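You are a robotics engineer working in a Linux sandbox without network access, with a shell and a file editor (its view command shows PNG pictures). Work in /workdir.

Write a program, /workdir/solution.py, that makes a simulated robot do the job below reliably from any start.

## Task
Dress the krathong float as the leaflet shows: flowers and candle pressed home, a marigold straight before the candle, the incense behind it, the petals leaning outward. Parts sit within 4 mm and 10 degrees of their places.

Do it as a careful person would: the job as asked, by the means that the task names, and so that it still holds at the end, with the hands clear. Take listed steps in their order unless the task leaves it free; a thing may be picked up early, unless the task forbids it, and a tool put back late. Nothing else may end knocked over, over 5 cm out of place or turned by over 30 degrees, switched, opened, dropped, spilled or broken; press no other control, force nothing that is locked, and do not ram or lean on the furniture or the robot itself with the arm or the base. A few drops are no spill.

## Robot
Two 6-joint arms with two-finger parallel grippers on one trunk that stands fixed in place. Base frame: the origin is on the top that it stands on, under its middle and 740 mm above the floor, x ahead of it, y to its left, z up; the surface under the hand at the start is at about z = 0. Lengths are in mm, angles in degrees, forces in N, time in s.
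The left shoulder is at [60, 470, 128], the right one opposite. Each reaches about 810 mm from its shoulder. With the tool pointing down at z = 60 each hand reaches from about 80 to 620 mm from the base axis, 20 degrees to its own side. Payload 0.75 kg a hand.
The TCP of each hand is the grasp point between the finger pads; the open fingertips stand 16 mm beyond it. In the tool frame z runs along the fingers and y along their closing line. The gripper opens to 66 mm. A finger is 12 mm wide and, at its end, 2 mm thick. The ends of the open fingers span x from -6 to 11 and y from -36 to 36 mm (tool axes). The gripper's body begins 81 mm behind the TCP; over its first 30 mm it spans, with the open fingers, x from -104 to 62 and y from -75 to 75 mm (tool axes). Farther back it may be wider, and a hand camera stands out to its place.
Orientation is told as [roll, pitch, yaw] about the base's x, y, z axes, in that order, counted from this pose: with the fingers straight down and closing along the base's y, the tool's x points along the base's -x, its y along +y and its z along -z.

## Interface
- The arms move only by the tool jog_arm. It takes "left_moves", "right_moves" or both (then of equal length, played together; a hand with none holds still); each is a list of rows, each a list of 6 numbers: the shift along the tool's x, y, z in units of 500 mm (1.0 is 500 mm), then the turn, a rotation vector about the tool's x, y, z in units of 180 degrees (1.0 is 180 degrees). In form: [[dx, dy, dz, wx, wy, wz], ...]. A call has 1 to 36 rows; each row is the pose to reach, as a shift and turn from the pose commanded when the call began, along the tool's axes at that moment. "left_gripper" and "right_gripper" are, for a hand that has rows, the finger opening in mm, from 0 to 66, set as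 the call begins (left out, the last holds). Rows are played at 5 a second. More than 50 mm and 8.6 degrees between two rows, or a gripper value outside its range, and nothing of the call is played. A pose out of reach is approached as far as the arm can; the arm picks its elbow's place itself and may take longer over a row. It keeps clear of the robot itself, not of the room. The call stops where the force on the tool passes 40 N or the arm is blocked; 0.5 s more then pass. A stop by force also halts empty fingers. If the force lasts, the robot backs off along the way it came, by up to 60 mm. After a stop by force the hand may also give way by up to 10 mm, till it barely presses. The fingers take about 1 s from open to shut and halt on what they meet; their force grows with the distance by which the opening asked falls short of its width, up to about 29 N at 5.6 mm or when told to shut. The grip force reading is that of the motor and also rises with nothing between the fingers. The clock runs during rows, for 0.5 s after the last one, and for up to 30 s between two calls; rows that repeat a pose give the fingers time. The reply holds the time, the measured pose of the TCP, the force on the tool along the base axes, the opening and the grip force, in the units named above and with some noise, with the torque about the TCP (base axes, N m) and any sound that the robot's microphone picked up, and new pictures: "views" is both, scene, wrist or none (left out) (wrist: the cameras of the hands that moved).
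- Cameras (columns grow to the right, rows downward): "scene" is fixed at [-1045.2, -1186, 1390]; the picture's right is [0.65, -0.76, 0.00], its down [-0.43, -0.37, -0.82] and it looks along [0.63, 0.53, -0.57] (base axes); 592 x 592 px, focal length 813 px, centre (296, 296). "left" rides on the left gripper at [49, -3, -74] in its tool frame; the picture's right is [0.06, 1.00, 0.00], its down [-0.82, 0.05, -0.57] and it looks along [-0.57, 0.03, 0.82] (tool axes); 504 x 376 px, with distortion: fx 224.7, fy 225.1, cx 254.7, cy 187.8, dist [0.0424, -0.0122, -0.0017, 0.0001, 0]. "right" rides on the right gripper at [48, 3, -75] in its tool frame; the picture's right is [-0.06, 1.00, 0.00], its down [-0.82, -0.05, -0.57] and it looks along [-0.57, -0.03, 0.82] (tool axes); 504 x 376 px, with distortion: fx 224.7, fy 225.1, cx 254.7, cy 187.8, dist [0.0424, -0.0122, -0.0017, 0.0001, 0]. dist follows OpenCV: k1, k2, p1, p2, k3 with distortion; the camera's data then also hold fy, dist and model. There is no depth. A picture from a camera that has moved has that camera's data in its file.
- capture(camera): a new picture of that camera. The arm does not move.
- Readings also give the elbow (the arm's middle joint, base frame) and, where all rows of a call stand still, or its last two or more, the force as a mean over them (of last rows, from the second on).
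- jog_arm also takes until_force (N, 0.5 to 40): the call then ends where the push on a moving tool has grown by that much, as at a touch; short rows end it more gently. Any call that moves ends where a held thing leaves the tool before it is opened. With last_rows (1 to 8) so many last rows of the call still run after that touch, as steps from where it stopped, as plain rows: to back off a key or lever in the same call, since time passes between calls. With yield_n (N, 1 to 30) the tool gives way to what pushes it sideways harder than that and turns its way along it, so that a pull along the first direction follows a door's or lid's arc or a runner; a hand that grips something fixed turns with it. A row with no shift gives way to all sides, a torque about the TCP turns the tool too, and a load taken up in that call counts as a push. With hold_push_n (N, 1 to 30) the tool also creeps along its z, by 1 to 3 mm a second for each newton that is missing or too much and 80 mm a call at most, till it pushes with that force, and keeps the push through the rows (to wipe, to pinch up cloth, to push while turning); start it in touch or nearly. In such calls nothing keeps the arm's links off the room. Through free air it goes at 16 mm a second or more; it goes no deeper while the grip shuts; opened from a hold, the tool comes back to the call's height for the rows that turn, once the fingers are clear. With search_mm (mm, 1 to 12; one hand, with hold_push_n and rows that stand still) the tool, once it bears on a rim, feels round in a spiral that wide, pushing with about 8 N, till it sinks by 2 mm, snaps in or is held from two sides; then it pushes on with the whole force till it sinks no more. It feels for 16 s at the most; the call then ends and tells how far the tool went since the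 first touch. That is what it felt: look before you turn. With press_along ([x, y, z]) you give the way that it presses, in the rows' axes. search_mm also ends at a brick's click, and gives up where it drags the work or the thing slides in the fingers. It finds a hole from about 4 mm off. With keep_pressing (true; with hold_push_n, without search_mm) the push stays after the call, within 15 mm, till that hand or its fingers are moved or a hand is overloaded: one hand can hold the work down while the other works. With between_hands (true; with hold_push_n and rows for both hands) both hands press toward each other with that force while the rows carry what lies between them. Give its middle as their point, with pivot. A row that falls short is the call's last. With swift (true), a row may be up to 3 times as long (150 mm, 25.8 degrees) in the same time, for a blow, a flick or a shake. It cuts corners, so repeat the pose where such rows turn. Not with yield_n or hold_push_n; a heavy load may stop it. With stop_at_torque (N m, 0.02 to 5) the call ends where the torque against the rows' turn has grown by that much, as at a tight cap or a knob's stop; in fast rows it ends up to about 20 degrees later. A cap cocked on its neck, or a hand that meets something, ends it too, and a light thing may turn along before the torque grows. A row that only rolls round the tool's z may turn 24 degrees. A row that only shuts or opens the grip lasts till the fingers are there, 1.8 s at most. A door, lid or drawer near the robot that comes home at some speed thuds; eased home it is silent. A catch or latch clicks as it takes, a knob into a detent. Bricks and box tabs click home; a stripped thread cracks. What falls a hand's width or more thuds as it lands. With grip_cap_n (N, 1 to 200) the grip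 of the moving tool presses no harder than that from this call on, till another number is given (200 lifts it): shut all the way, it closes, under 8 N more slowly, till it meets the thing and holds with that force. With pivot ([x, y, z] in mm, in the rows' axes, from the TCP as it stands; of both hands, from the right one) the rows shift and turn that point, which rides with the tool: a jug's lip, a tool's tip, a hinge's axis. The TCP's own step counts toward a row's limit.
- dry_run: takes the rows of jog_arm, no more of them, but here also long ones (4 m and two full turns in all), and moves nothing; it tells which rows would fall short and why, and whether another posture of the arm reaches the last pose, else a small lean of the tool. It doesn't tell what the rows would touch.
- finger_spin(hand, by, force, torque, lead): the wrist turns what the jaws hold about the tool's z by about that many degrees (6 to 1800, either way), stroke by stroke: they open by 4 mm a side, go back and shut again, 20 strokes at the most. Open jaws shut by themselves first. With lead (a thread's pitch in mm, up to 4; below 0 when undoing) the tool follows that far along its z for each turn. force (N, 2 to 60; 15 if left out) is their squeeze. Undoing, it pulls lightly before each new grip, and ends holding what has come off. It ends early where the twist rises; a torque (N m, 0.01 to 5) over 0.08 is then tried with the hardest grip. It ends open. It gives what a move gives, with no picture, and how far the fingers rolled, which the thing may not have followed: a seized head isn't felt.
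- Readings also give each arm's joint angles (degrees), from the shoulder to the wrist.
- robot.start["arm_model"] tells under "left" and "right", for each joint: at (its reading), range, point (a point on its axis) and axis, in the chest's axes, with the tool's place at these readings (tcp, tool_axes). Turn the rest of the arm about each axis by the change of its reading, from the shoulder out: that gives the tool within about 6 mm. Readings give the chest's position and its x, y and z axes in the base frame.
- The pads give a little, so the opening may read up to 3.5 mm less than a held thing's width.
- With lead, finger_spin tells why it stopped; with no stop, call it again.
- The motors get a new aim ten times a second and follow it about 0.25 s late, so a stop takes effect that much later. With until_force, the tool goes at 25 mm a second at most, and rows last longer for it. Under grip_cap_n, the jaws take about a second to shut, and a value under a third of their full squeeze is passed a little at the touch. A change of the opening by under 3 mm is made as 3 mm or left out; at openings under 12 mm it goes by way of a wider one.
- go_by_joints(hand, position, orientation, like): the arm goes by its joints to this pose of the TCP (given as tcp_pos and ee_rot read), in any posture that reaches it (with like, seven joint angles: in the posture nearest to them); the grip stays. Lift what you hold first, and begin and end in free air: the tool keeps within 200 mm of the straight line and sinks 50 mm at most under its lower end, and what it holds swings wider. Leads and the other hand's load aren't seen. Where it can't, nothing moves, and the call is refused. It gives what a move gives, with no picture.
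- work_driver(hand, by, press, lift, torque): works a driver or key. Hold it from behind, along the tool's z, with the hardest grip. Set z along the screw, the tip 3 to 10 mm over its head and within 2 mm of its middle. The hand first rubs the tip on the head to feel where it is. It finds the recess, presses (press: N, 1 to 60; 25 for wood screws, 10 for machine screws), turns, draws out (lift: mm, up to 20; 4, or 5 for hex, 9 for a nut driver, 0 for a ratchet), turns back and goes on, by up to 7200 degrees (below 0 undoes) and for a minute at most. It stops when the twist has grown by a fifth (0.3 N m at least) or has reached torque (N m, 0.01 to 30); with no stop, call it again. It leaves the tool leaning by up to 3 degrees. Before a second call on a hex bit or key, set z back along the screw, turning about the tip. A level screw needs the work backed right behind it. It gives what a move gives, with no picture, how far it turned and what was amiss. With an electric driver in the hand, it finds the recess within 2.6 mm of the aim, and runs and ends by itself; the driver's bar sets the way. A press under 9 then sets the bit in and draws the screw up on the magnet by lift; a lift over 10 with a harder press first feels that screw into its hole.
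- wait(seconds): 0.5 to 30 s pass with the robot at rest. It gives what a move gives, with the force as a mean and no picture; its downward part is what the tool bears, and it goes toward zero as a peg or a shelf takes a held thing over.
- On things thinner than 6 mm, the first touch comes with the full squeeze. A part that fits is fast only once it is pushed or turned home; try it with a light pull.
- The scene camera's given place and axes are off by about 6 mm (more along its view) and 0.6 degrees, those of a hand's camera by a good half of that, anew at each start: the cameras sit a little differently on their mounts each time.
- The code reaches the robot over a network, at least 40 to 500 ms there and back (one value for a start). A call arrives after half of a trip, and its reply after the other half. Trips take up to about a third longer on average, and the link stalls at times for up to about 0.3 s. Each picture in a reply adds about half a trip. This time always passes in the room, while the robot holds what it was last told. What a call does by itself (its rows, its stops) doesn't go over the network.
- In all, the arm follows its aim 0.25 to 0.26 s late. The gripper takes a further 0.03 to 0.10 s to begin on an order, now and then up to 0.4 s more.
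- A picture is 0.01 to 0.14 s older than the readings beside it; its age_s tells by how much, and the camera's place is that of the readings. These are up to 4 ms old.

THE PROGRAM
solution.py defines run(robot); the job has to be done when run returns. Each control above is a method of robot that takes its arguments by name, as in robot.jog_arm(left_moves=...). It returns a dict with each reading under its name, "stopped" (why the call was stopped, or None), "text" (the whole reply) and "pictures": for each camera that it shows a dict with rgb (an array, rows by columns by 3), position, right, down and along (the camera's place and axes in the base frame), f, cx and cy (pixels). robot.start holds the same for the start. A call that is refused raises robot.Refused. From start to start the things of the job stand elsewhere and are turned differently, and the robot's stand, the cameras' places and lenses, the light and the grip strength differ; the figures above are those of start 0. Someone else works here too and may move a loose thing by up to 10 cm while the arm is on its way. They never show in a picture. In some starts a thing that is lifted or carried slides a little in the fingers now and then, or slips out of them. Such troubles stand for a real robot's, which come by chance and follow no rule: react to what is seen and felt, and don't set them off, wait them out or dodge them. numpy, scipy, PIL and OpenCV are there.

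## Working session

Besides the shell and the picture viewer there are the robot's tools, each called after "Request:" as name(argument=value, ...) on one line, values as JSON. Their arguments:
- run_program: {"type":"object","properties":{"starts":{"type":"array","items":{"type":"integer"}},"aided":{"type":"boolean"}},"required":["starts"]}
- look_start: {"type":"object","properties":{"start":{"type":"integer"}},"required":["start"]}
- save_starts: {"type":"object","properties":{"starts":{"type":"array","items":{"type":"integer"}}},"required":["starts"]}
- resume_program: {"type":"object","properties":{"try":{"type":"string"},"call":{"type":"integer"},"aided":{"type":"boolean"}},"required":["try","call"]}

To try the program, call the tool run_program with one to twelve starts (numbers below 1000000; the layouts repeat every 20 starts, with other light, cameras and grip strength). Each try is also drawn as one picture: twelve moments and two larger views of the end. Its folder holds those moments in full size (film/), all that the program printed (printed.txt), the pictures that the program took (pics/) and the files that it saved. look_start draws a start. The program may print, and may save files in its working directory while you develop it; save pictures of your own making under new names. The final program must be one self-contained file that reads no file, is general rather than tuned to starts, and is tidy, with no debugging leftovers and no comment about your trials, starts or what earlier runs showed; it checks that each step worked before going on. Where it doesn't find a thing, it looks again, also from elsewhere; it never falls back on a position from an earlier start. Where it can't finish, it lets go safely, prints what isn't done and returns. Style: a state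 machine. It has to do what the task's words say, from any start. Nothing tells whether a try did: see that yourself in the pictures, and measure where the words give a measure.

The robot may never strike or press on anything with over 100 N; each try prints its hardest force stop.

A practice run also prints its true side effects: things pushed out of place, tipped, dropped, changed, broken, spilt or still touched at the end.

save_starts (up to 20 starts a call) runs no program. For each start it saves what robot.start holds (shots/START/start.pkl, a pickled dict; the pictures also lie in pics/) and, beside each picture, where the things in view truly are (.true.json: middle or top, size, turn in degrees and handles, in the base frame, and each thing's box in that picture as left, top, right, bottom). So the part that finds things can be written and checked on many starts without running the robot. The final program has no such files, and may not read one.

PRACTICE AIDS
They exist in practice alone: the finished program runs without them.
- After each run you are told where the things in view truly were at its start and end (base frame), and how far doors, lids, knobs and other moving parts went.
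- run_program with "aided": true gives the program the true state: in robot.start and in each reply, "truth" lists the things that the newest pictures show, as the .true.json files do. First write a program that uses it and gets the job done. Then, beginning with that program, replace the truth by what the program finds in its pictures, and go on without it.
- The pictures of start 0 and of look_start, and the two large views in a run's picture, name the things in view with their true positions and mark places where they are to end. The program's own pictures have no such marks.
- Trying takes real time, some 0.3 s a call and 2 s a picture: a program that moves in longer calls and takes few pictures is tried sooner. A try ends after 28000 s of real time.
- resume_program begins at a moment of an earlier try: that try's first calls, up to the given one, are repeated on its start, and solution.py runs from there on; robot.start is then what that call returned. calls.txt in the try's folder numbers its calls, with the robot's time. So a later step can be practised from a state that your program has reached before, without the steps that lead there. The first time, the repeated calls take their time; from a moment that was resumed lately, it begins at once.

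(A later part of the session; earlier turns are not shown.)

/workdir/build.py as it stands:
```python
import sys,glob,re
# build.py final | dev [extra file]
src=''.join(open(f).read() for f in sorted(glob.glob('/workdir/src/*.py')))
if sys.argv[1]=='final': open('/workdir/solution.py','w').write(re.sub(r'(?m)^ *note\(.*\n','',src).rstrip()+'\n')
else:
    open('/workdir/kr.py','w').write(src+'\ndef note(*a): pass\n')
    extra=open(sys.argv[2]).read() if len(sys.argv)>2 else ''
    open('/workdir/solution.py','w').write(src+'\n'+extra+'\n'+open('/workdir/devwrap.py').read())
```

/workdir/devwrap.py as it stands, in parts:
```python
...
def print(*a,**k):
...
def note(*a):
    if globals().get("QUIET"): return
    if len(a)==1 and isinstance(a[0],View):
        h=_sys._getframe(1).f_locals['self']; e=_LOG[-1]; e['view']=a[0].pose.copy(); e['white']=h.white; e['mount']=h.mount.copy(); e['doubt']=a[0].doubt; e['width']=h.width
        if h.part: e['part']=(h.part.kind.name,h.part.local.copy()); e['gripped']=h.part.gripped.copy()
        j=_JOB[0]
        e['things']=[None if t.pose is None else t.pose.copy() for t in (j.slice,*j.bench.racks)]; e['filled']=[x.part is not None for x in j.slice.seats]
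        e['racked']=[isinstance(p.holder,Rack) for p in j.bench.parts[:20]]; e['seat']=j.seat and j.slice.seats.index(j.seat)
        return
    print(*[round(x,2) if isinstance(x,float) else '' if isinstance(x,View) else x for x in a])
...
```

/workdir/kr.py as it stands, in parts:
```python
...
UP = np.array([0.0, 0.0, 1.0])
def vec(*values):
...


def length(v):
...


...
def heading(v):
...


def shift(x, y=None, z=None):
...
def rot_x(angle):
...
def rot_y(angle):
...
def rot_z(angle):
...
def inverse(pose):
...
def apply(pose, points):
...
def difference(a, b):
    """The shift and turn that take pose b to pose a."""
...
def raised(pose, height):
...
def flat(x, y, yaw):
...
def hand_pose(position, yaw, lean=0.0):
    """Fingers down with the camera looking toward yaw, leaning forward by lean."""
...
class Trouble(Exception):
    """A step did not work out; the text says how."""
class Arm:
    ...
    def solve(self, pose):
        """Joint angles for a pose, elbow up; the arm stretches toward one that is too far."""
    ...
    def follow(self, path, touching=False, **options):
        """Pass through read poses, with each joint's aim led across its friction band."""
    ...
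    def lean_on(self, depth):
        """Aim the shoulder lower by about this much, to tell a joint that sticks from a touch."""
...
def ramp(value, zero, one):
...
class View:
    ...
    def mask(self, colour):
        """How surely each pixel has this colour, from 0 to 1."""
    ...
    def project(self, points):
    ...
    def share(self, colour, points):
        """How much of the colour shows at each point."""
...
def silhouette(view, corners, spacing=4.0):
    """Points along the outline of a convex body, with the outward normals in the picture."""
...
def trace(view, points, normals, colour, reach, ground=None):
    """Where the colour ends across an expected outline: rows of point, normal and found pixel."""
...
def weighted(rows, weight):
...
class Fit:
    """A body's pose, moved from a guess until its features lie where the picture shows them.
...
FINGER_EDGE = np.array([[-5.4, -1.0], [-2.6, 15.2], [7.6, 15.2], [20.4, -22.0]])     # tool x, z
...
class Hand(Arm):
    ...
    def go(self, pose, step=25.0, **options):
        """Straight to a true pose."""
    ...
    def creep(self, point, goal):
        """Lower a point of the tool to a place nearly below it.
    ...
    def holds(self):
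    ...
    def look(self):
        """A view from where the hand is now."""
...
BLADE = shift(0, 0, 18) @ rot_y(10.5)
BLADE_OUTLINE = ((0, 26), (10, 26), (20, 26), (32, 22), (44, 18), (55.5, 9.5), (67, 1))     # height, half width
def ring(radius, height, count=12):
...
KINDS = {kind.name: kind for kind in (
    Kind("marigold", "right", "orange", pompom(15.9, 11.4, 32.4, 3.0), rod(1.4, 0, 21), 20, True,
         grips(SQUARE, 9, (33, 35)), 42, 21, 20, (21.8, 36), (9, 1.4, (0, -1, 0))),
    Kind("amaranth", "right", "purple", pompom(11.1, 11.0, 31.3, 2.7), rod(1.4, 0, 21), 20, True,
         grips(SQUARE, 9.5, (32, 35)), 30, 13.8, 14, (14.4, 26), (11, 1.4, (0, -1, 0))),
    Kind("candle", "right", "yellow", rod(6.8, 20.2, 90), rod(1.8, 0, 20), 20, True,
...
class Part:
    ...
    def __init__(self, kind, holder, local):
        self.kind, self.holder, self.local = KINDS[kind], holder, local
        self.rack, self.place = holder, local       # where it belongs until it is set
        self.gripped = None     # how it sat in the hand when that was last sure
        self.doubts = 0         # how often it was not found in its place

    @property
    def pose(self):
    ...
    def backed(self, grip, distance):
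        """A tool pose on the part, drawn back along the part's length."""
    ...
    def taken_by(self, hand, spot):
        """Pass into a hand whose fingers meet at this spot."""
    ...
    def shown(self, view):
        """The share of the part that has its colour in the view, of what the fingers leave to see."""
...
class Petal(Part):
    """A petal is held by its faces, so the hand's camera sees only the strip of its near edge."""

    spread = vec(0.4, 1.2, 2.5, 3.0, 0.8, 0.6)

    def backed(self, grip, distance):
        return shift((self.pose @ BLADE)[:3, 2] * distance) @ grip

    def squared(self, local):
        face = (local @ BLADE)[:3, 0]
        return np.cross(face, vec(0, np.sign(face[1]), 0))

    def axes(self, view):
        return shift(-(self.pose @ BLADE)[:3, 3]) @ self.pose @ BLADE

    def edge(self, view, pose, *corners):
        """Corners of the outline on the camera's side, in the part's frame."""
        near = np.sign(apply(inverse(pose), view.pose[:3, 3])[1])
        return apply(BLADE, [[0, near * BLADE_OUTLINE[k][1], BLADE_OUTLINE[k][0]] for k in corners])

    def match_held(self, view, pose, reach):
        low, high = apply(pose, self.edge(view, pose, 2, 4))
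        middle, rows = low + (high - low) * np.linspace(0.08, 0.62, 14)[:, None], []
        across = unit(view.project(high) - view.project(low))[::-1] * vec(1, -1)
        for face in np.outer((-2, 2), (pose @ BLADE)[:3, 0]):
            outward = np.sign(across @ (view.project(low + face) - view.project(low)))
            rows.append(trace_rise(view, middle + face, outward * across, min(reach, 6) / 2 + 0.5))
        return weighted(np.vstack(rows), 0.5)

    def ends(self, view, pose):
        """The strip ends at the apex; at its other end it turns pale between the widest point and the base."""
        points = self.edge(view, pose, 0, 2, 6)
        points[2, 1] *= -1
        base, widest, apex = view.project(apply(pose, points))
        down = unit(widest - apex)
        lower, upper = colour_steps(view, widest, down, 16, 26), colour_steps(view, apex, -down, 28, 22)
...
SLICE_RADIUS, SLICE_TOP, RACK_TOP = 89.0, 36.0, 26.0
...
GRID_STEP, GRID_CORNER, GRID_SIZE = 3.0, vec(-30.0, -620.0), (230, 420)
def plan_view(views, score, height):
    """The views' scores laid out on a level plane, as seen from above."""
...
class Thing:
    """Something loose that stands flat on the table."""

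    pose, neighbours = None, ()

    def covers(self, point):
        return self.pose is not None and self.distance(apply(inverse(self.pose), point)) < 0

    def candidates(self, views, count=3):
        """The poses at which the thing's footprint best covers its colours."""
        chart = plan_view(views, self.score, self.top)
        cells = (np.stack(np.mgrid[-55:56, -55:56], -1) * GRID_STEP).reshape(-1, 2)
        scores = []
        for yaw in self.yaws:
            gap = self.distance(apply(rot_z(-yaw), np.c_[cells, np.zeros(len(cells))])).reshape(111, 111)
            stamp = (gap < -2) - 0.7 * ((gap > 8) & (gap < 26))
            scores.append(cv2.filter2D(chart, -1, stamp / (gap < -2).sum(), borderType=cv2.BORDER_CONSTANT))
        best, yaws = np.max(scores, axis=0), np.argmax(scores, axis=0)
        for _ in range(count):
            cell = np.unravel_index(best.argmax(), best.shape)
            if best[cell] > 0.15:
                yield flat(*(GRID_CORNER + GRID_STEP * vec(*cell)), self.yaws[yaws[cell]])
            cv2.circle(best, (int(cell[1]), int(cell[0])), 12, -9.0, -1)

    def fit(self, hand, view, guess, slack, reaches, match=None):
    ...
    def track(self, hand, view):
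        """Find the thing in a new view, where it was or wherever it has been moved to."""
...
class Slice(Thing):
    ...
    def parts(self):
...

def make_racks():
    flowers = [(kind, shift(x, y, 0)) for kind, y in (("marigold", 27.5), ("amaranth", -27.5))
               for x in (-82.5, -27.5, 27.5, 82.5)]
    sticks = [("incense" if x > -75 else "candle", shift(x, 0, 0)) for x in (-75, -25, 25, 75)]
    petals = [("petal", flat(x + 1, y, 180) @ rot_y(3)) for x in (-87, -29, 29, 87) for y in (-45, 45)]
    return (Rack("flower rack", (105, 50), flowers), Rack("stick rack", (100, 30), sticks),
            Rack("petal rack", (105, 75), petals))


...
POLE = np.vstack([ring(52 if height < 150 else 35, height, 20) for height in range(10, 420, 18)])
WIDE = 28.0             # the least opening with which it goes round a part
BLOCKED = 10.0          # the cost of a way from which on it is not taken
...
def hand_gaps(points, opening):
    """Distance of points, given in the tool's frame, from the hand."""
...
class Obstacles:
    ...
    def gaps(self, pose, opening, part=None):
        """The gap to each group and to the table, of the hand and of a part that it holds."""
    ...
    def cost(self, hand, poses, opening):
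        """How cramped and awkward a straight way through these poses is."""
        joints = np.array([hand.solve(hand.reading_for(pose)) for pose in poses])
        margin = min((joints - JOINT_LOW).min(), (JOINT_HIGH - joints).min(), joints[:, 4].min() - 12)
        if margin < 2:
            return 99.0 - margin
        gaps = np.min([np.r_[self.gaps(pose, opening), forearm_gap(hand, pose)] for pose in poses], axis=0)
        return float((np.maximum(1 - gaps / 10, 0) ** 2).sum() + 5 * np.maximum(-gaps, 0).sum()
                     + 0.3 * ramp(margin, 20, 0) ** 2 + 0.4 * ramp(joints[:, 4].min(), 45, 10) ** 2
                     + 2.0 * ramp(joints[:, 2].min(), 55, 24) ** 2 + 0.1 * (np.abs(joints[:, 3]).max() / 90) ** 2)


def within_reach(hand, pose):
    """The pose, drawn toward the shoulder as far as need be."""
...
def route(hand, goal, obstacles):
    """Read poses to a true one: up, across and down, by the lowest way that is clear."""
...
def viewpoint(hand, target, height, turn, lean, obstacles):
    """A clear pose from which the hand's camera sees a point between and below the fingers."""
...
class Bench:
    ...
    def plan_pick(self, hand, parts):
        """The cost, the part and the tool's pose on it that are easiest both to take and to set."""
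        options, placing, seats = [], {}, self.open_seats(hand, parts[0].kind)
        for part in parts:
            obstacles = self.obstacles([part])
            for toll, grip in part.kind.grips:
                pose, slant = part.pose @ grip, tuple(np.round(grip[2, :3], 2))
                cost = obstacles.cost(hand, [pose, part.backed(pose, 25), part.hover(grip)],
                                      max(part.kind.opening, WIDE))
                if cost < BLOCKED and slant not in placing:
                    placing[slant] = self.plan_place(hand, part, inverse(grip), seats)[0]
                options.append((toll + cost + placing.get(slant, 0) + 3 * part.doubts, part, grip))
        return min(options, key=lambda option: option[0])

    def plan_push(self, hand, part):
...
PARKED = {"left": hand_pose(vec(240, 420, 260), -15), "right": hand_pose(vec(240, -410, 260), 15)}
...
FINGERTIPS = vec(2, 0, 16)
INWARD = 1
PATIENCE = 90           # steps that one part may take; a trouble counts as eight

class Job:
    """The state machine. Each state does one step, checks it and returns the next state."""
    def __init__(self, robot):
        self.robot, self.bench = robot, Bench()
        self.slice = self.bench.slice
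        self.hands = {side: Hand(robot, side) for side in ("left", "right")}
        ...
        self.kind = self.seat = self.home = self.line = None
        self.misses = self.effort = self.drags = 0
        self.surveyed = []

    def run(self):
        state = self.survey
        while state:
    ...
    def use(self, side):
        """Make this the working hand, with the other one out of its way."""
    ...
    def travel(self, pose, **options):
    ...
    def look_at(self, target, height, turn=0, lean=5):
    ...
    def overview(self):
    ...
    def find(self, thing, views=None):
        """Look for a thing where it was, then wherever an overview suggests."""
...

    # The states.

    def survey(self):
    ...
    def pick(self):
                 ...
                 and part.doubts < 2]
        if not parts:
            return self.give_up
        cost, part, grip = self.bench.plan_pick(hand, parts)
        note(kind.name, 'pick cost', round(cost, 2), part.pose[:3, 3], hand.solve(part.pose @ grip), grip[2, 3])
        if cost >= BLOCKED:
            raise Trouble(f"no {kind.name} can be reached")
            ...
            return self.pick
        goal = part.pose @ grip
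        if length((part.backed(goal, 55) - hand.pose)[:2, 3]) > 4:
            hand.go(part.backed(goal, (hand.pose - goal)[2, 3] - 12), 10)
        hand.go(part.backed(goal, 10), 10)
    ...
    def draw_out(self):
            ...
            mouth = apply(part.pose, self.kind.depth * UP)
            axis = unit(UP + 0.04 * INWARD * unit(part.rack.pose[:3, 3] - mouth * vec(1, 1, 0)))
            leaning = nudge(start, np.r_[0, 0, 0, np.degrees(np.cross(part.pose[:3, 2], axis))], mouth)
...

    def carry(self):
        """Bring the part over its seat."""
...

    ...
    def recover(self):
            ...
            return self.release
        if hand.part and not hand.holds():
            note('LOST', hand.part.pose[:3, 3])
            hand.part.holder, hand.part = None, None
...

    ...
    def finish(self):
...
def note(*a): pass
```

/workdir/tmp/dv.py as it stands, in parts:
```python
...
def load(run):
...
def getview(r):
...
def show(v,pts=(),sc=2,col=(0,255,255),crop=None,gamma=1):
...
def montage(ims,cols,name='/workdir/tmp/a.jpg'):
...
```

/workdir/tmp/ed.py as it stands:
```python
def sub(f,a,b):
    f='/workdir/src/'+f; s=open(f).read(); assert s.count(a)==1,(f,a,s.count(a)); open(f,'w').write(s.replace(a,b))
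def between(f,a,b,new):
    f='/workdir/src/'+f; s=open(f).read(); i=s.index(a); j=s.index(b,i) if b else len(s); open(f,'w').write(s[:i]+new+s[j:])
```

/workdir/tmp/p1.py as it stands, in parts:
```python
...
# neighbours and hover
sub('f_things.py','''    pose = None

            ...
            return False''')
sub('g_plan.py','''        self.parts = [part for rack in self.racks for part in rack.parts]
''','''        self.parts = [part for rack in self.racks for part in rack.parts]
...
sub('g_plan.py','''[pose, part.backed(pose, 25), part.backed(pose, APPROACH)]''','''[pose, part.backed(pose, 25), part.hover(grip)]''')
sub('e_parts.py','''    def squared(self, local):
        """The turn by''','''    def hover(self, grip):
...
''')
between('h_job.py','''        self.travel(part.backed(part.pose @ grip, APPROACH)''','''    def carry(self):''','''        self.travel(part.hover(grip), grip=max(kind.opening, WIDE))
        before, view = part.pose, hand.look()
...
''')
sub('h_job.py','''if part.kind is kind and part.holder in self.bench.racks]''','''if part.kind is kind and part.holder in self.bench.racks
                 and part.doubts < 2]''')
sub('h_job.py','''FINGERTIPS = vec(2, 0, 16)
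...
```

```bash
cd /workdir/tmp && cat > p3.py <<'EOF'
from ed import *
sub('e_parts.py','''        self.doubts = 0         # how often it was not found in its place
''','''        self.doubts = 0         # how often it was not found in its place
        self.tried = []         # the grips that have been tried on it
''')
sub('e_parts.py','''    spread = vec(0.4, 1.2, 2.5, 3.0, 0.8, 0.6)

''','''    spread = vec(0.4, 1.2, 2.5, 3.0, 0.8, 0.6)
    votes = 0       # for the side to which a loose petal is taken to bend

    def locate(self, view, spread):
        """Find a loose petal by its outline, bent either way; tell whether the outline fits."""
        bodies = self.kind.body, self.kind.stem
        points, steps = apply(self.pose, np.vstack(bodies)), np.linspace(-2, 2, 9) * spread[1]
        moves = sorted((view.pose[:3, :3] @ vec(x, y, 0) for x in steps for y in steps), key=length)
        guess = shift(max(moves, key=lambda move: view.share("green", points + move).mean() - length(move) / 300))
        guess = guess @ self.pose

        def match(pose, reach):
            return weighted(np.vstack([trace(view, *silhouette(view, apply(pose, body), 3.0), "green", reach, "other")
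                                       for body in bodies]), 0.3)
        fits = [Fit(view, pose, match, spread, (16, 8, 4, 2), guess @ BLADE @ shift(0, 0, 25))
                for pose in (guess, guess @ BLADE @ rot_z(180) @ inverse(BLADE))]
        expected = len(silhouette(view, apply(guess, self.kind.body), 3.0)[0])
        note('locate', [fit.count for fit in fits], expected, self.votes, (guess - self.pose)[:3, 3], fits[0].change)
        if max(fit.count for fit in fits) < 0.6 * expected:
            return False
        self.votes += fits[0].count - fits[1].count
        self.local, self.votes = inverse(self.holder.pose) @ fits[self.votes < 0].pose, abs(self.votes)
        return True

''')
sub('f_things.py','''    pose, neighbours = None, ()
''','''    pose, neighbours = None, ()
    margins, least = (8, 26), 0.15      # the band round it that should not have its colours, and the score to beat
''')
sub('f_things.py','''stamp = (gap < -2) - 0.7 * ((gap > 8) & (gap < 26))''','''stamp = (gap < -2) - 0.7 * ((gap > self.margins[0]) & (gap < self.margins[1]))''')
sub('f_things.py','''if best[cell] > 0.15:''','''if best[cell] > self.least:''')
sub('f_things.py','''def make_racks():''','''class Level(Thing):
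    """A height at which a petal may lie flat. It also holds loose parts, in the base frame."""

    pose, yaws, margins, least = np.eye(4), np.arange(0.0, 360.0, 10.0), (3, 8), 0.72

    def __init__(self, height):
        self.top = height + 2.6

    def distance(self, points):
        half = np.interp(points[..., 0] + 25, *np.transpose(((-18, 10), (-0.1, 10)) + BLADE_OUTLINE))
        return np.maximum(np.abs(points[..., 1]) - half, np.abs(points[..., 0]) - 42.5)

    def score(self, view):
        return view.mask("green")

    def petal_at(self, place):
        return raised(place, self.top) @ shift(-25, 0, 0) @ rot_y(90) @ inverse(BLADE)


def make_racks():''')
# planning
sub('g_plan.py','''WIDE = 28.0 ''','''FOOT = np.vstack([ring(105, height, 40) for height in (40, 80, 120)])      # what the robot keeps clear round a shoulder
WIDE = 28.0 ''')
sub('g_plan.py','''        return float((np.maximum(1 - gaps / 10, 0) ** 2).sum() + 5 * np.maximum(-gaps, 0).sum()
''','''        foot = hand_gaps(apply(inverse(poses[0]), FOOT + hand.shoulder * vec(1, 1, 0)), opening).min()
        return float((np.maximum(1 - gaps / 10, 0) ** 2).sum() + 5 * np.maximum(-gaps, 0).sum()
                     + 2.0 * ramp(foot, 15, -10) ** 2
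''')
sub('g_plan.py','''                options.append((toll + cost + placing.get(slant, 0) + 3 * part.doubts, part, grip))
        return min(options, key=lambda option: option[0])
''','''                toll += 3 * part.doubts + sum(length(difference(grip, other)) < 20 for other in part.tried) / 2
                options.append((toll + cost + placing.get(slant, 0), part, grip))
        return min(options, key=lambda option: option[0])

    def plan_edge_grip(self, hand, petal):
        """The cost, a level frame on a petal that lies flat, and the tool's pose in it with the fingertips at its edges."""
        blade, obstacles = petal.pose @ BLADE, self.obstacles([petal, petal.rack])
        frame = shift(apply(blade, 10 * UP)[:2].tolist() + [petal.holder.top]) @ rot_z(heading(blade[:, 2]))
        grips = [hand_pose(np.zeros(3), yaw) @ shift(-2, 0, -13.7) for yaw in (0, 180)]
        return min(((obstacles.cost(hand, [raised(frame @ grip, 4), raised(frame @ grip, 70)], 66), frame, grip)
                    for grip in grips), key=lambda option: option[0])

    def plan_rest(self, hand):
        """The tool's pose in which the held part lies lowest on a clear spot of the table."""
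        part, obstacles, options = hand.part, self.obstacles(), []
        points = apply(part.local, np.vstack([part.kind.body, part.kind.stem]))
        for x in range(180, 441, 65):
            for y in np.sign(hand.shoulder[1]) * np.arange(0, 481, 80):
                for lean, roll in ((0, 0), (35, 0), (-35, 0), (0, 45), (0, -45)):
                    pose = hand_pose(vec(x, y, 0), heading(vec(x, y, 0) - hand.shoulder), lean) @ rot_x(roll)
                    pose = raised(pose, 2 - apply(pose, points)[:, 2].min())
                    cramped = ramp(obstacles.gaps(pose, 66, part)[:-1].min(), 60, 0)
                    options.append((obstacles.cost(hand, [pose, raised(pose, 40)], 66) + 3 * cramped
                                    + apply(pose, points)[:, 2].mean() / 20, pose))
        return min(options, key=lambda option: option[0])[1]
''')
# job
sub('h_job.py','''INWARD = 1
''','''OFFER = shift(300, -30, 225) @ rot_z(-105) @ rot_y(-70)     # where a petal passes from hand to hand, tip along x
''')
sub('h_job.py','0.04 * INWARD * unit','0.04 * unit')
sub('h_job.py','''        self.surveyed = []
''','''        self.surveyed = []
        self.searched = False       # whether a fallen petal has been looked for since the last sign of one
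        self.fallen = self.edge_grip = None     # such a petal, and the left hand's grip while it has it
''')
sub('h_job.py','''            self.drags = 0
        if length(''','''            self.drags = 0
        if self.kind.name == "petal" and not self.searched:
            return self.search
        if length(''')
sub('h_job.py','''        if not parts:
            return self.give_up
''','''        if not parts:
            if kind.name == "petal":
                return self.search
            raise Trouble(f"there is no {kind.name} in the rack")
''')
sub('h_job.py','''        goal = part.pose @ grip
        if length((part.backed''','''        goal = part.pose @ grip
        part.tried.append(grip)
        if length((part.backed''')
sub('h_job.py','''    def carry(self):''','''    def search(self):
        """See whether a petal lies flat, on its rack or on the table."""
        hand, petals = self.hand, [part for part in self.bench.parts if part.kind is self.kind]
        rack, loose = petals[0].rack, [part for part in petals if part.holder is not self.slice]
        views = self.overview()
        for turn, lean in ((-60, 5), (0, -10), (60, 5)):
            views.append(self.look_at(apply(rack.pose, RACK_TOP * UP), 220, turn, lean))
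            rack.track(hand, views[-1])
        for level in (Level(RACK_TOP), Level(0.0)):
            for place in level.candidates(views):
                if rack.covers(place[:3, 3]) != (level.top > RACK_TOP):
                    continue
                petal = min(loose, key=lambda part: part.claim(views[-3:], place[:3, 3]))
                note('FOUND', place[:2, 3], heading(place[:, 0]), level.top, petals.index(petal))
                before = petal.holder, petal.local
                petal.holder, petal.local, petal.votes = level, level.petal_at(place), 0
                if all(self.sight_fallen(petal, turn, slack) for turn, slack in ((-50, 8), (50, 3))):
                    self.fallen = petal
                    return self.take_up
                petal.holder, petal.local = before
        self.searched = True
        if not any(part.holder is rack and part.doubts < 2 for part in loose):
            raise Trouble("a petal is nowhere to be seen")
        return self.choose

    def take_up(self):
        """A petal that lies flat can only be lifted by its edges."""
        hand, petal = self.hand, self.fallen
        cost, frame, grip = self.bench.plan_edge_grip(hand, petal)
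        note('edge grip', cost, hand.solve(frame @ grip))
        if cost >= BLOCKED:
            raise Trouble("the fallen petal cannot be reached")
        self.travel(raised(frame @ grip, 70), grip=66)
        view = hand.look()
        petal.rack.track(hand, view)
        if not petal.locate(view, vec(1, 4, 4, 4, 1.5, 1.5)):
            raise Trouble("the fallen petal is not where it was")
        frame = self.bench.plan_edge_grip(hand, petal)[1]
        hand.go(raised(frame @ grip, 10), 10)
        hand.creep(np.zeros(3), (frame @ grip)[:3, 3])
        for _ in range(3):
            if (hand.pose - frame @ grip)[2, 3] > 0.7:
                hand.lean_on(1.5)
        hand.grip(44, grip_cap_n=6)
        note('edge width', hand.width, difference(hand.pose, frame @ grip))
        if not 48 < hand.width < 56:
            hand.grip(66)
            raise Trouble("the fallen petal is not in the fingers")
        hand.part, self.edge_grip = petal, grip
        petal.holder, petal.local = hand, inverse(hand.pose) @ petal.pose
        hand.go(raised(hand.pose, 30), 6)
        return self.offer

    def offer(self):
        """Hold the petal out, upright, to the right hand."""
        giver = self.use("left")
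        self.travel(OFFER @ self.edge_grip)
        if giver.width < 48:
            self.lose(giver)
            return self.choose
        self.hand = self.hands["right"]
        return self.take_over

    def take_over(self):
        """Take the offered petal by its faces; then the left hand lets go and makes room."""
        hand, giver, kind = self.hand, self.hands["left"], self.kind
        petal = copy.copy(giver.part)
        petal.holder, petal.local = Level(0.0), petal.pose
        middle = apply(petal.pose @ BLADE, 25 * UP)
        self.travel(viewpoint(hand, middle, middle[2] + 70, -10, 45, self.bench.obstacles()), grip=50)
        if not petal.locate(hand.look(), vec(12, 12, 12, 5, 5, 5)):
            raise Trouble("the offered petal does not show")
        for slack in (3.0, 1.5):
            grip = min((grip for _, grip in kind.grips[:2]), key=lambda grip: abs(hand.solve(petal.pose @ grip)[5]))
            hand.go(petal.backed(petal.pose @ grip, 25 + 10 * slack), 15)
            petal.locate(hand.look(), np.full(6, slack))
        grip = min((grip for _, grip in kind.grips[:2]), key=lambda grip: abs(hand.solve(petal.pose @ grip)[5]))
        for _ in range(2):
            hand.go(petal.pose @ grip, 8)
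        hand.grip(kind.shut, grip_cap_n=kind.squeeze)
        note('taken over', hand.width, difference(hand.pose, petal.pose @ grip))
        if not kind.widths[0] < hand.width < kind.widths[1]:
            raise Trouble("the offered petal is not in the fingers")
        petal.taken_by(hand, grip[:3, 3])
        hand.part, giver.part, self.edge_grip = giver.part, None, None
        hand.part.holder, hand.part.local, hand.part.gripped = hand, petal.local, petal.local
        hand.snapped, self.misses = False, 0
        giver.grip(66)
        giver.go(giver.pose @ shift(0, 0, -60), 10)
        giver.follow(route(giver, PARKED["left"], self.bench.obstacles()))
        self.find(self.slice)
        return self.carry

    def carry(self):''')
sub('h_job.py','''    # The states.
''','''    def sight_fallen(self, petal, turn, slack):
        view = self.look_at(apply(petal.pose @ BLADE, 25 * UP), 150, turn)
        petal.rack.track(self.hand, view)
        return petal.locate(view, vec(1, slack, slack, slack, 1.5, 1.5))

    def lose(self, hand):
        """What the hand held is gone."""
        note('LOST', hand.part.pose[:3, 3])
        hand.part.holder = hand.part = self.edge_grip = None
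        self.searched = False

    # The states.
''')
sub('e_parts.py','''    def locate(self, view, spread):''','''    def claim(self, views, place):
        """How well the petal is accounted for elsewhere than lying at this place."""
        if self.holder is not self.rack or self.doubts > 1:
            return 0.0
        return min(self.shown(view) for view in views) + min(length((self.pose[:3, 3] - place)[:2]), 60) / 100

    def locate(self, view, spread):''')
between('h_job.py','''        if hand.part and not hand.holds():
            note('LOST\'''','''    def finish(self):''','''        if hand.part and not hand.holds():
            self.lose(hand)
        if not hand.part and self.kind and hand.width < self.kind.opening - 3:
            hand.grip(self.kind.opening)
        if self.edge_grip is not None and not hand.part:
            hand.go(hand.pose @ shift(0, 0, -50), 10, touching=True)
        elif hand.pose[2, 3] < 200:
            hand.go(within_reach(hand, raised(hand.pose, 45)), 10, touching=True)
        if len(self.surveyed) < 2:
            return self.survey
        if self.edge_grip is not None:
            return self.offer
        self.find(self.slice)
        return self.carry if hand.part else self.choose

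    def give_up(self):
        """Lay down what a hand still holds."""
        for hand in self.hands.values():
            if hand.holds():
                rest = self.bench.plan_rest(self.use(hand.side))
                self.travel(raised(rest, 40))
                hand.go(rest, 6)
                hand.grip(min(hand.width + 25, 66))
                hand.part = None
                hand.go(raised(rest, 60), 10)
        return self.finish()

''')
sub('h_job.py','''vec(0.55 * max(self.misses - 1, 0) ** 0.7, 0, 0))''','''vec(AIM_OFF[self.misses % len(AIM_OFF)], 0, 0))''')
sub('h_job.py','''PATIENCE = 90 ''','''AIM_OFF = (0, 0, 0.5, 0.9, 0, 1.2, 1.4, 0, 1.7, 2.0, 0.7, 2.4)      # by how much to aim beside a seat after misses
PATIENCE = 90 ''')
EOF
python p3.py; cat > exp_pet.py <<'EOF'
# only the fallen petal and NP more
_choose=Job.choose; STRICT=True
def choose(self):
    if not hasattr(self,'all'):
        self.all=1
        for k in list(KINDS):
            if k!='petal': KINDS[k+'_']=KINDS[k]; 
    if sum(s.part is not None for s in self.slice.seats)>=NP: return self.finish
    self.kind=KINDS['petal']
    if self.hand.side!='left': self.use('left'); self.find(self.slice)
    if not self.searched: return self.search
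    return self.finish
NP=1
Job.choose=choose
EOF
sed -i '/if not hasattr/,/KINDS\[k+/d' exp_pet.py; cd ..; python build.py dev tmp/exp_pet.py; cd tmp; python - <<'EOF'
from dv import *
import kr,time
for run in ('030_start0','030_start19'):
    L=load(run); V=[r for r in L if 'view' in r][-9:]; views=[getview(r) for r in V]
    for h in (26,0):
        lv=Level(h); lv.least=0.3; t=time.time()
        chart=plan_view(views[:5],lv.score,lv.top); cells = (np.stack(np.mgrid[-55:56, -55:56], -1) * GRID_STEP).reshape(-1, 2)
        for c in lv.candidates(views[:5]):
            gap=lv.distance(apply(rot_z(-heading(c[:,0])), np.c_[cells, np.zeros(len(cells))])).reshape(111, 111); st=(gap<-2)-.7*((gap>3)&(gap<8))
            sc=cv2.filter2D(chart,-1,st/(gap<-2).sum(),borderType=cv2.BORDER_CONSTANT)[tuple(np.round((c[:2,3]-GRID_CORNER)/3).astype(int))]
            print(h,c[:2,3],round(heading(c[:,0])),round(float(sc),2),end=' | ')
        print(round(time.time()-t,1))
EOF
```

```text
26 [258. 349.] 0 0.95 | 26 [294. 340.] -40 0.7 | 26 [378. 334.] 90 0.53 | 0.3
0 [264. 346.] 0 0.82 | 0 [300. 340.] -30 0.71 | 0 [228. 343.] 180 0.56 | 0.3
26 [408. 412.] -160 0.94 | 26 [372. 406.] 0 0.63 | 26 [294. 373.] 90 0.57 | 0.3
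0 [417. 409.] 0 0.83 | 0 [381. 406.] 180 0.65 | 0 [297. 379.] 90 0.62 | 0.3
```

```bash
cd /workdir && sed -i 's/(3, 8), 0.72/(3, 8), 0.8/' src/f_things.py && python build.py dev tmp/exp_pet.py
```

```text
(no output)
```

Request:
run_program(starts=[0], aided=true)

```text
start 0: the program ran to its end; ended at 133 s after 80 calls; force stops 0; side effects: krathong petal is still touched; picture: runs/031_start0/film.png
truly, at the start (base frame, mm): banana trunk slice middle [354.0, 21.0, 18.0], turned -28.0 degrees; folded leaf petal middle [256.0, 346.0, 28.0], turned 93.0 degrees; folded leaf petal middle [244.0, 240.0, 50.0], turned -90.0 degrees; folded leaf petal middle [302.0, 330.0, 50.0], turned -90.0 degrees; folded leaf petal middle [302.0, 240.0, 50.0], turned -90.0 degrees; folded leaf petal middle [360.0, 330.0, 50.0], turned -90.0 degrees; folded leaf petal middle [360.0, 240.0, 50.0], turned -90.0 degrees; folded leaf petal middle [418.0, 330.0, 50.0], turned -90.0 degrees; folded leaf petal middle [418.0, 240.0, 50.0], turned -90.0 degrees; incense stick middle [360.0, -359.0, 74.0], turned -61.0 degrees; incense stick middle [403.0, -335.0, 74.0], turned -61.0 degrees; marigold flower middle [241.0, -152.0, 28.0], turned -98.0 degrees; globe amaranth flower middle [233.0, -207.0, 27.0], turned -98.0 degrees; marigold flower middle [296.0, -161.0, 28.0], turned -98.0 degrees; globe amaranth flower middle [288.0, -215.0, 27.0], turned -98.0 degrees; marigold flower middle [350.0, -169.0, 28.0], turned -98.0 degrees
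truly, at the end (base frame, mm): banana trunk slice middle [354.0, 21.0, 18.0], turned -28.0 degrees; folded leaf petal middle [247.0, 415.0, 242.0], turned 74.0 degrees; folded leaf petal middle [243.0, 242.0, 50.0], turned -90.0 degrees; folded leaf petal middle [301.0, 331.0, 50.0], turned -90.0 degrees; folded leaf petal middle [301.0, 241.0, 50.0], turned -90.0 degrees; folded leaf petal middle [359.0, 331.0, 50.0], turned -90.0 degrees; folded leaf petal middle [359.0, 241.0, 50.0], turned -90.0 degrees; folded leaf petal middle [417.0, 330.0, 50.0], turned -90.0 degrees; folded leaf petal middle [417.0, 240.0, 50.0], turned -90.0 degrees; incense stick middle [360.0, -359.0, 74.0], turned -61.0 degrees; incense stick middle [403.0, -335.0, 74.0], turned -61.0 degrees; incense stick middle [447.0, -311.0, 74.0], turned -61.0 degrees; marigold flower middle [241.0, -152.0, 28.0], turned -98.0 degrees; globe amaranth flower middle [233.0, -207.0, 27.0], turned -98.0 degrees; marigold flower middle [296.0, -161.0, 28.0], turned -98.0 degrees; globe amaranth flower middle [288.0, -215.0, 27.0], turned -98.0 degrees
[80] Not done: 3 x incense not set in the slice.
[80] Not done: 8 x petal not set in the slice.
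```

```bash
cd /workdir && sed -n '/== search/,$p' runs/031_start0/notes.txt | grep -v "agree\|petal rack" | cut -c1-200 | head -50
```

```text
[45] == search
[55] FOUND [261. 349.] 0.0 28.6 1
[57] locate [86, 74] 76 0 [-7.8 -1.7  0.2] [-0.   1.7  5.9 -3.2 -0.4 -0.3]
[59] locate [88, 79] 74 12 [-2.2  2.3 -1.1] [-0.5  0.2  3.5 -0.5  0.4  0.3]
[59] == take_up
[59] edge grip 0.0 [-32.5 -12.9 142.7   0.   50.3 -36.1]
[61] locate [110, 109] 94 21 [0. 0. 0.] [-1.  -0.  -0.1 -0.2  0.2  0.1]
[63] creep [ 2.7  0.3 -0.7] left over [-2.2  0.6 -1.3]
[67] edge width 48.6 [ 3.  -6.9  0.8  0.4  1.7 -0.1]
[68] == offer
[69] LOST [307.3 -27.  189.1]
[69] == choose
[69] == search
[79] == choose
[79] == finish
[80] Not done: 4 x marigold not set in the slice.
[80] Not done: 4 x amaranth not set in the slice.
[80] Not done: 1 x candle not set in the slice.
[80] Not done: 3 x incense not set in the slice.
[80] Not done: 8 x petal not set in the slice.
```

```bash
cd /workdir/tmp && python - <<'EOF'
from dv import *
L=load('031_start0')
for i in range(59,70):
    r=L[i]
    if 'left_tcp_pos' in r: print(i+1,r['tag'][:20],r['left_tcp_pos'],r['left_ee_rot'],r['left_contact_force'],r['left_width'],r['left_finger_force'])
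ims=[show(getview(L[60]),sc=1)]
import glob
for f in sorted(glob.glob('/workdir/runs/031_start0/film/*'))[-2:]: ims.append(cv2.imread(f)); print(f)
ims.append(show(getview([r for r in L if 'view' in r][-1]),sc=1))
montage([cv2.resize(i,None,fx=500/i.shape[1],fy=500/i.shape[1]) for i in ims],4)
EOF
```

```text
60 travel<take_up [242.0, 345.3, 108.6] [-1.2, 2.6, 1.5] [-0.6, -0.8, 2.7] 65.9 0.1
62 go<take_up [243.2, 344.6, 52.3] [-1.4, 2.5, 2.9] [-0.1, -1.3, 2.6] 65.9 0.0
63 creep<take_up [244.8, 345.6, 42.9] [-0.5, 2.9, 2.8] [-1.1, 0.5, 5.2] 65.9 0.0
64 lean_on<take_up [244.8, 345.4, 42.9] [-0.5, 3.2, 2.9] [-2.2, 2.9, 11.2] 65.6 0.1
65 lean_on<take_up [244.9, 345.3, 42.8] [-0.5, 3.2, 2.9] [-4.0, 4.1, 13.9] 65.3 0.1
66 lean_on<take_up [244.9, 345.3, 42.9] [-0.4, 3.4, 2.9] [-5.8, 5.0, 19.8] 65.3 0.0
67 grip<take_up [245.6, 339.3, 42.5] [-1.1, 3.5, 2.6] [-3.3, -1.9, 14.4] 48.6 4.1
68 go<take_up [243.8, 344.9, 68.2] [0.1, 3.9, 2.2] [0.3, 0.8, -3.5] 44.8 3.5
69 travel<offer [301.9, -22.4, 229.7] [0.8, -71.6, -106.7] [-2.5, 4.0, 0.5] 44.8 3.9
70 travel<look_at<overv [253.7, 364.4, 250.0] [-3.6, -5.0, -30.0] [3.1, -1.8, 2.4] 45.1 3.5
/workdir/runs/031_start0/film/10_120s.png
/workdir/runs/031_start0/film/11_133s.png
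(373, 2000, 3)
```

View /workdir/tmp/a.jpg

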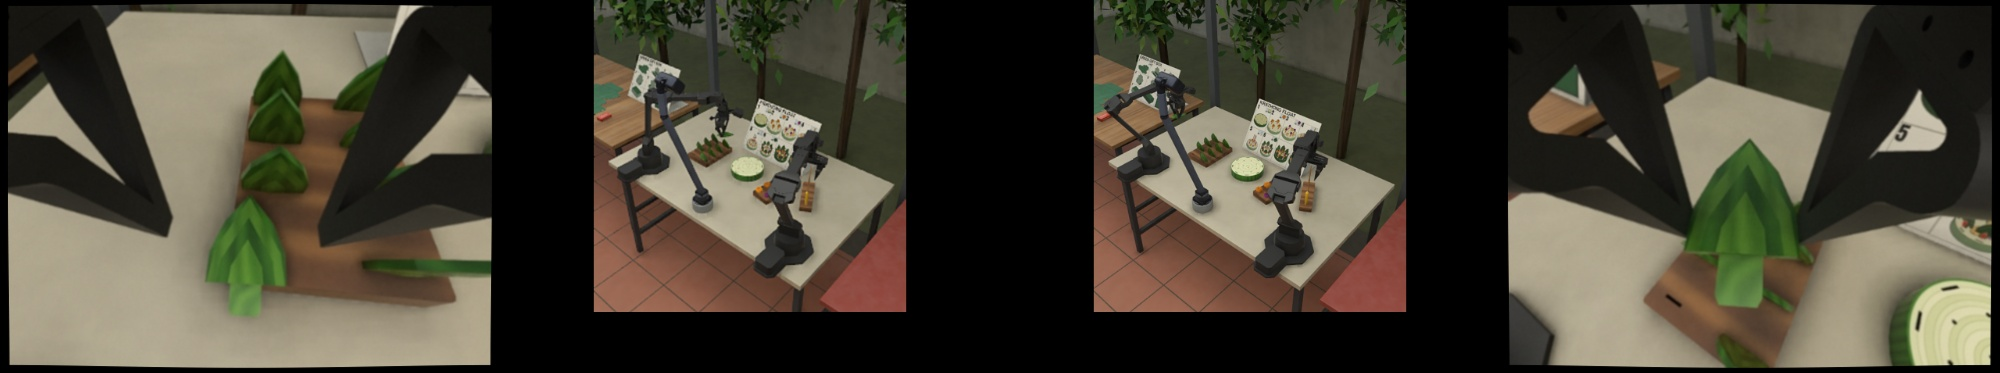

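```bash
cd /workdir/tmp && cat > p4.py <<'EOF'
from ed import *
between('h_job.py','''        hand.go(raised(frame @ grip, 10), 10)
''','''    def take_over(self):''','''        hand.go(raised(frame @ grip, 10), 10)
        hand.creep(np.zeros(3), (frame @ grip)[:3, 3])
        if (hand.pose - frame @ grip)[2, 3] > 1.5:
            hand.lean_on(2.0)
        note('down', difference(hand.pose, frame @ grip), hand.force)
        hand.grip(43, grip_cap_n=7)
        note('edge width', hand.width, difference(hand.pose, frame @ grip))
        hand.part, self.edge_grip = petal, grip
        petal.holder, petal.local = hand, inverse(hand.pose) @ petal.pose
        hand.go(raised(hand.pose, 40), 6)
        return self.offer

    def offer(self):
        """See that the petal is in the left hand, and hold it out, upright, to the right one."""
        giver = self.use("left")
        if not giver.part.locate(giver.look(), vec(2, 3, 3, 4, 2, 8)):
            self.lose(giver)
            return self.choose
        self.travel(OFFER @ self.edge_grip)
        self.hand = self.hands["right"]
        return self.take_over

''')
EOF
python p4.py; cd ..; python build.py dev tmp/exp_pet.py; cd tmp; python - <<'EOF'
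from dv import *
import kr
kr.note=print
L=load('031_start0'); r=[r for r in L if 'view' in r][-1]; v=getview(r); H=v.pose@inverse(r['mount'])
p=make_racks()[2].parts[0]; p.holder=Level(0); 
p.local=H@inverse(hand_pose(np.zeros(3),0)@shift(-2,0,-13.7))@shift(-10,0,0)@rot_y(90)@inverse(BLADE)
for k in range(2): p.locate(v,vec(2,3,3,4,2,8))
print((inverse(H)@p.pose@BLADE@shift(0,0,10)).round(2).tolist())
montage([show(v,[(v.project(silhouette(v,apply(p.pose,b),3)[0]),(255,255,0)) for b in (KINDS['petal'].body,KINDS['petal'].stem)]+[(v.project(apply(H,np.insert(FINGER_EDGE,1,s*r['width']/2,axis=1))),(0,0,255)) for s in(-1,1)],3.5,crop=[140,120,360,320])],1)
EOF
```

```text
locate [87, 79] 138 0 [-3.9 -2.4 -3.9] [  1.5   1.9   3.5  -1.   -1.2 -10.5]
locate [96, 86] 133 8 [-1.9 -1.2 -1.9] [-1.   0.   2.6  0.  -0.9  0. ]
[[-0.04, 0.01, -1.0, 3.18], [-0.18, 0.98, 0.02, 1.33], [0.98, 0.18, -0.04, 19.87], [0.0, 0.0, 0.0, 1.0]]
(700, 770, 3)
```

View /workdir/tmp/a.jpg

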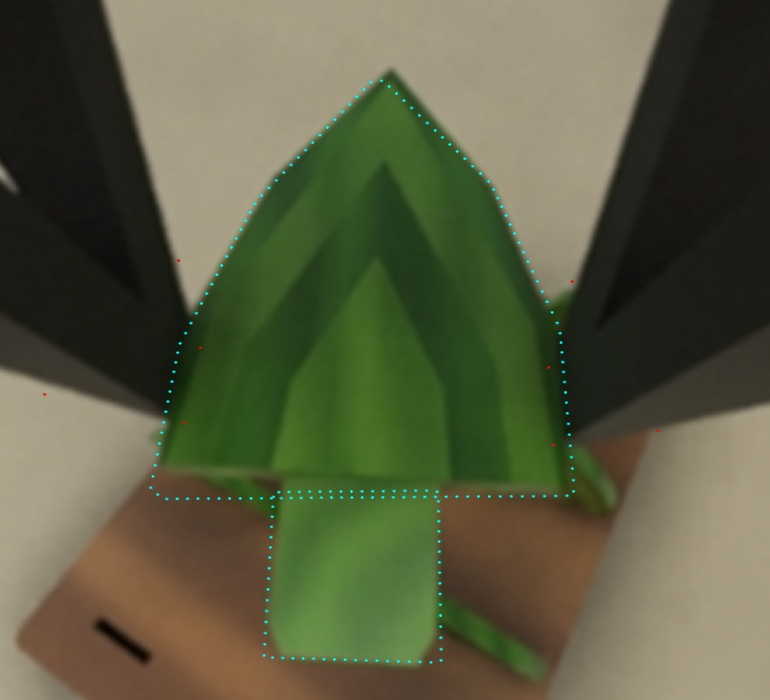

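```bash
cd /workdir/tmp && cat > p5.py <<'EOF'
from ed import *
sub('e_parts.py','''    def locate(self, view, spread):
        """Find a loose petal by its outline, bent either way; tell whether the outline fits."""
        bodies = self.kind.body, self.kind.stem
''','''    def locate(self, view, spread, width=52.0):
        """Find a petal, squeezed to this width and bent either way, by its outline; tell whether that fits."""
        bodies = [body * vec(1, width / 52, 1) for body in (self.kind.body, self.kind.stem)]
''')
sub('e_parts.py','''apply(guess, self.kind.body), 3.0)[0])''','''apply(guess, bodies[0]), 3.0)[0])''')
sub('h_job.py','vec(2, 3, 3, 4, 2, 8))','vec(2, 3, 3, 4, 2, 8), giver.width)')
sub('h_job.py','vec(12, 12, 12, 5, 5, 5))','vec(12, 12, 12, 5, 5, 5), giver.width)')
sub('h_job.py','np.full(6, slack))','np.full(6, slack), giver.width)')
sub('h_job.py','hand.grip(43, grip_cap_n=7)','hand.grip(45, grip_cap_n=7)')
EOF
python p5.py; cd ..; python build.py dev tmp/exp_pet.py; cd tmp; python - <<'EOF'
from dv import *
import kr
kr.note=print
L=load('031_start0'); r=[r for r in L if 'view' in r][-1]; v=getview(r); H=v.pose@inverse(r['mount'])
for w in (45,47):
  p=make_racks()[2].parts[0]; p.holder=Level(0); 
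  p.local=H@inverse(hand_pose(np.zeros(3),0)@shift(-2,0,-13.7))@shift(-10,0,0)@rot_y(90)@inverse(BLADE)
  for k in range(2): p.locate(v,vec(2,3,3,4,2,8),w)
  print((inverse(H)@p.pose@BLADE@shift(0,0,10)).round(2).tolist())
EOF
```

```text
locate [108, 93] 129 0 [-3.7 -0.5 -2.9] [-3.1 -0.9  1.6 -0.5  2.8 -0.8]
locate [108, 94] 129 15 [-1.  -0.6 -1. ] [-1.3  0.   1.  -0.1  0.8 -0.1]
[[0.06, 0.01, -1.0, 4.32], [-0.02, 1.0, 0.01, 0.22], [1.0, 0.02, 0.06, 11.82], [0.0, 0.0, 0.0, 1.0]]
locate [105, 93] 131 0 [-3.7 -0.5 -2.9] [-1.2 -0.6  1.9 -0.6  1.2 -2.8]
locate [104, 90] 130 12 [-1.  -0.6 -1. ] [-1.   0.1  1.2 -0.1  0.4 -0.5]
[[0.03, 0.01, -1.0, 3.87], [-0.06, 1.0, 0.01, 0.47], [1.0, 0.06, 0.03, 14.55], [0.0, 0.0, 0.0, 1.0]]
```

Request:
run_program(starts=[0,19], aided=true)

```text
start 0: the program ran to its end; ended at 102 s after 66 calls; force stops 0; side effects: krathong petal is still touched; picture: runs/032_start0/film.png
truly, at the start (base frame, mm): banana trunk slice middle [354.0, 21.0, 18.0], turned -28.0 degrees; folded leaf petal middle [256.0, 346.0, 28.0], turned 93.0 degrees; folded leaf petal middle [244.0, 240.0, 50.0], turned -90.0 degrees; folded leaf petal middle [302.0, 330.0, 50.0], turned -90.0 degrees; folded leaf petal middle [302.0, 240.0, 50.0], turned -90.0 degrees; folded leaf petal middle [360.0, 330.0, 50.0], turned -90.0 degrees; folded leaf petal middle [360.0, 240.0, 50.0], turned -90.0 degrees; folded leaf petal middle [418.0, 330.0, 50.0], turned -90.0 degrees; folded leaf petal middle [418.0, 240.0, 50.0], turned -90.0 degrees; incense stick middle [360.0, -359.0, 74.0], turned -61.0 degrees; incense stick middle [403.0, -335.0, 74.0], turned -61.0 degrees; marigold flower middle [241.0, -152.0, 28.0], turned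 -98.0 degrees; globe amaranth flower middle [233.0, -207.0, 27.0], turned -98.0 degrees; marigold flower middle [296.0, -161.0, 28.0], turned -98.0 degrees; globe amaranth flower middle [288.0, -215.0, 27.0], turned -98.0 degrees; marigold flower middle [350.0, -169.0, 28.0], turned -98.0 degrees
truly, at the end (base frame, mm): banana trunk slice middle [354.0, 21.0, 18.0], turned -28.0 degrees; folded leaf petal middle [258.0, 345.0, 70.0], turned 92.0 degrees; folded leaf petal middle [243.0, 243.0, 50.0], turned -91.0 degrees; folded leaf petal middle [305.0, 332.0, 50.0], turned -92.0 degrees; folded leaf petal middle [301.0, 242.0, 50.0], turned -91.0 degrees; folded leaf petal middle [360.0, 331.0, 50.0], turned -91.0 degrees; folded leaf petal middle [359.0, 241.0, 50.0], turned -91.0 degrees; folded leaf petal middle [418.0, 330.0, 50.0], turned -91.0 degrees; folded leaf petal middle [417.0, 240.0, 50.0], turned -91.0 degrees; incense stick middle [360.0, -359.0, 74.0], turned -61.0 degrees; incense stick middle [403.0, -335.0, 74.0], turned -61.0 degrees; incense stick middle [447.0, -311.0, 74.0], turned -61.0 degrees; marigold flower middle [241.0, -152.0, 28.0], turned -98.0 degrees; globe amaranth flower middle [233.0, -207.0, 27.0], turned -98.0 degrees; marigold flower middle [296.0, -161.0, 28.0], turned -98.0 degrees; globe amaranth flower middle [288.0, -215.0, 27.0], turned -98.0 degrees
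AttributeError: 'NoneType' object has no attribute 'copy'

start 19: the program ran to its end; ended at 108 s after 67 calls; force stops 0; side effects: krathong petal is still touched; picture: runs/032_start19/film.png
truly, at the start (base frame, mm): banana trunk slice middle [360.0, 90.0, 18.0], turned -121.0 degrees; folded leaf petal middle [244.0, 347.0, 50.0], turned -69.0 degrees; folded leaf petal middle [276.0, 263.0, 50.0], turned -69.0 degrees; folded leaf petal middle [298.0, 368.0, 50.0], turned -69.0 degrees; folded leaf petal middle [330.0, 284.0, 50.0], turned -69.0 degrees; folded leaf petal middle [352.0, 389.0, 50.0], turned -69.0 degrees; folded leaf petal middle [384.0, 305.0, 50.0], turned -69.0 degrees; folded leaf petal middle [411.0, 397.0, 28.0], turned -68.0 degrees; folded leaf petal middle [438.0, 326.0, 50.0], turned -69.0 degrees; incense stick middle [350.0, -291.0, 74.0], turned -71.0 degrees; incense stick middle [397.0, -275.0, 74.0], turned -71.0 degrees; marigold flower middle [223.0, -119.0, 28.0], turned -87.0 degrees; globe amaranth flower middle [226.0, -174.0, 27.0], turned -87.0 degrees; marigold flower middle [277.0, -116.0, 28.0], turned -87.0 degrees; globe amaranth flower middle [280.0, -171.0, 27.0], turned -87.0 degrees; marigold flower middle [332.0, -113.0, 28.0], turned -87.0 degrees
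truly, at the end (base frame, mm): banana trunk slice middle [360.0, 90.0, 18.0], turned -121.0 degrees; folded leaf petal middle [243.0, 347.0, 50.0], turned -69.0 degrees; folded leaf petal middle [276.0, 263.0, 50.0], turned -69.0 degrees; folded leaf petal middle [298.0, 368.0, 50.0], turned -69.0 degrees; folded leaf petal middle [330.0, 284.0, 50.0], turned -69.0 degrees; folded leaf petal middle [352.0, 389.0, 50.0], turned -69.0 degrees; folded leaf petal middle [384.0, 304.0, 50.0], turned -69.0 degrees; folded leaf petal middle [410.0, 395.0, 68.0], turned -68.0 degrees; folded leaf petal middle [438.0, 325.0, 50.0], turned -69.0 degrees; incense stick middle [350.0, -291.0, 74.0], turned -71.0 degrees; incense stick middle [397.0, -275.0, 74.0], turned -71.0 degrees; incense stick middle [445.0, -259.0, 74.0], turned -71.0 degrees; marigold flower middle [223.0, -119.0, 28.0], turned -87.0 degrees; globe amaranth flower middle [226.0, -174.0, 27.0], turned -87.0 degrees; marigold flower middle [277.0, -116.0, 28.0], turned -87.0 degrees; globe amaranth flower middle [280.0, -171.0, 27.0], turned -87.0 degrees
AttributeError: 'NoneType' object has no attribute 'copy'
```

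```bash
cd /workdir/tmp && sed -i "s/e\['gripped'\]=h.part.gripped.copy()/e['gripped']=copy.copy(h.part.gripped)/" ../devwrap.py && cat > p6.py <<'EOF'
from ed import *
sub('h_job.py','''        hand.go(raised(hand.pose, 40), 6)
        return self.offer
''','''        obstacles = self.bench.obstacles([petal.rack])
        hand.go(max((shift(frame[:3, 0] * along + 45 * UP) @ hand.pose for along in (0, -22, 22)),
                    key=lambda pose: obstacles.gaps(pose, hand.width, petal).min()), 6)
        return self.offer
''')
EOF
python p6.py; cd ..; python build.py dev tmp/exp_pet.py
```

```text
(no output)
```

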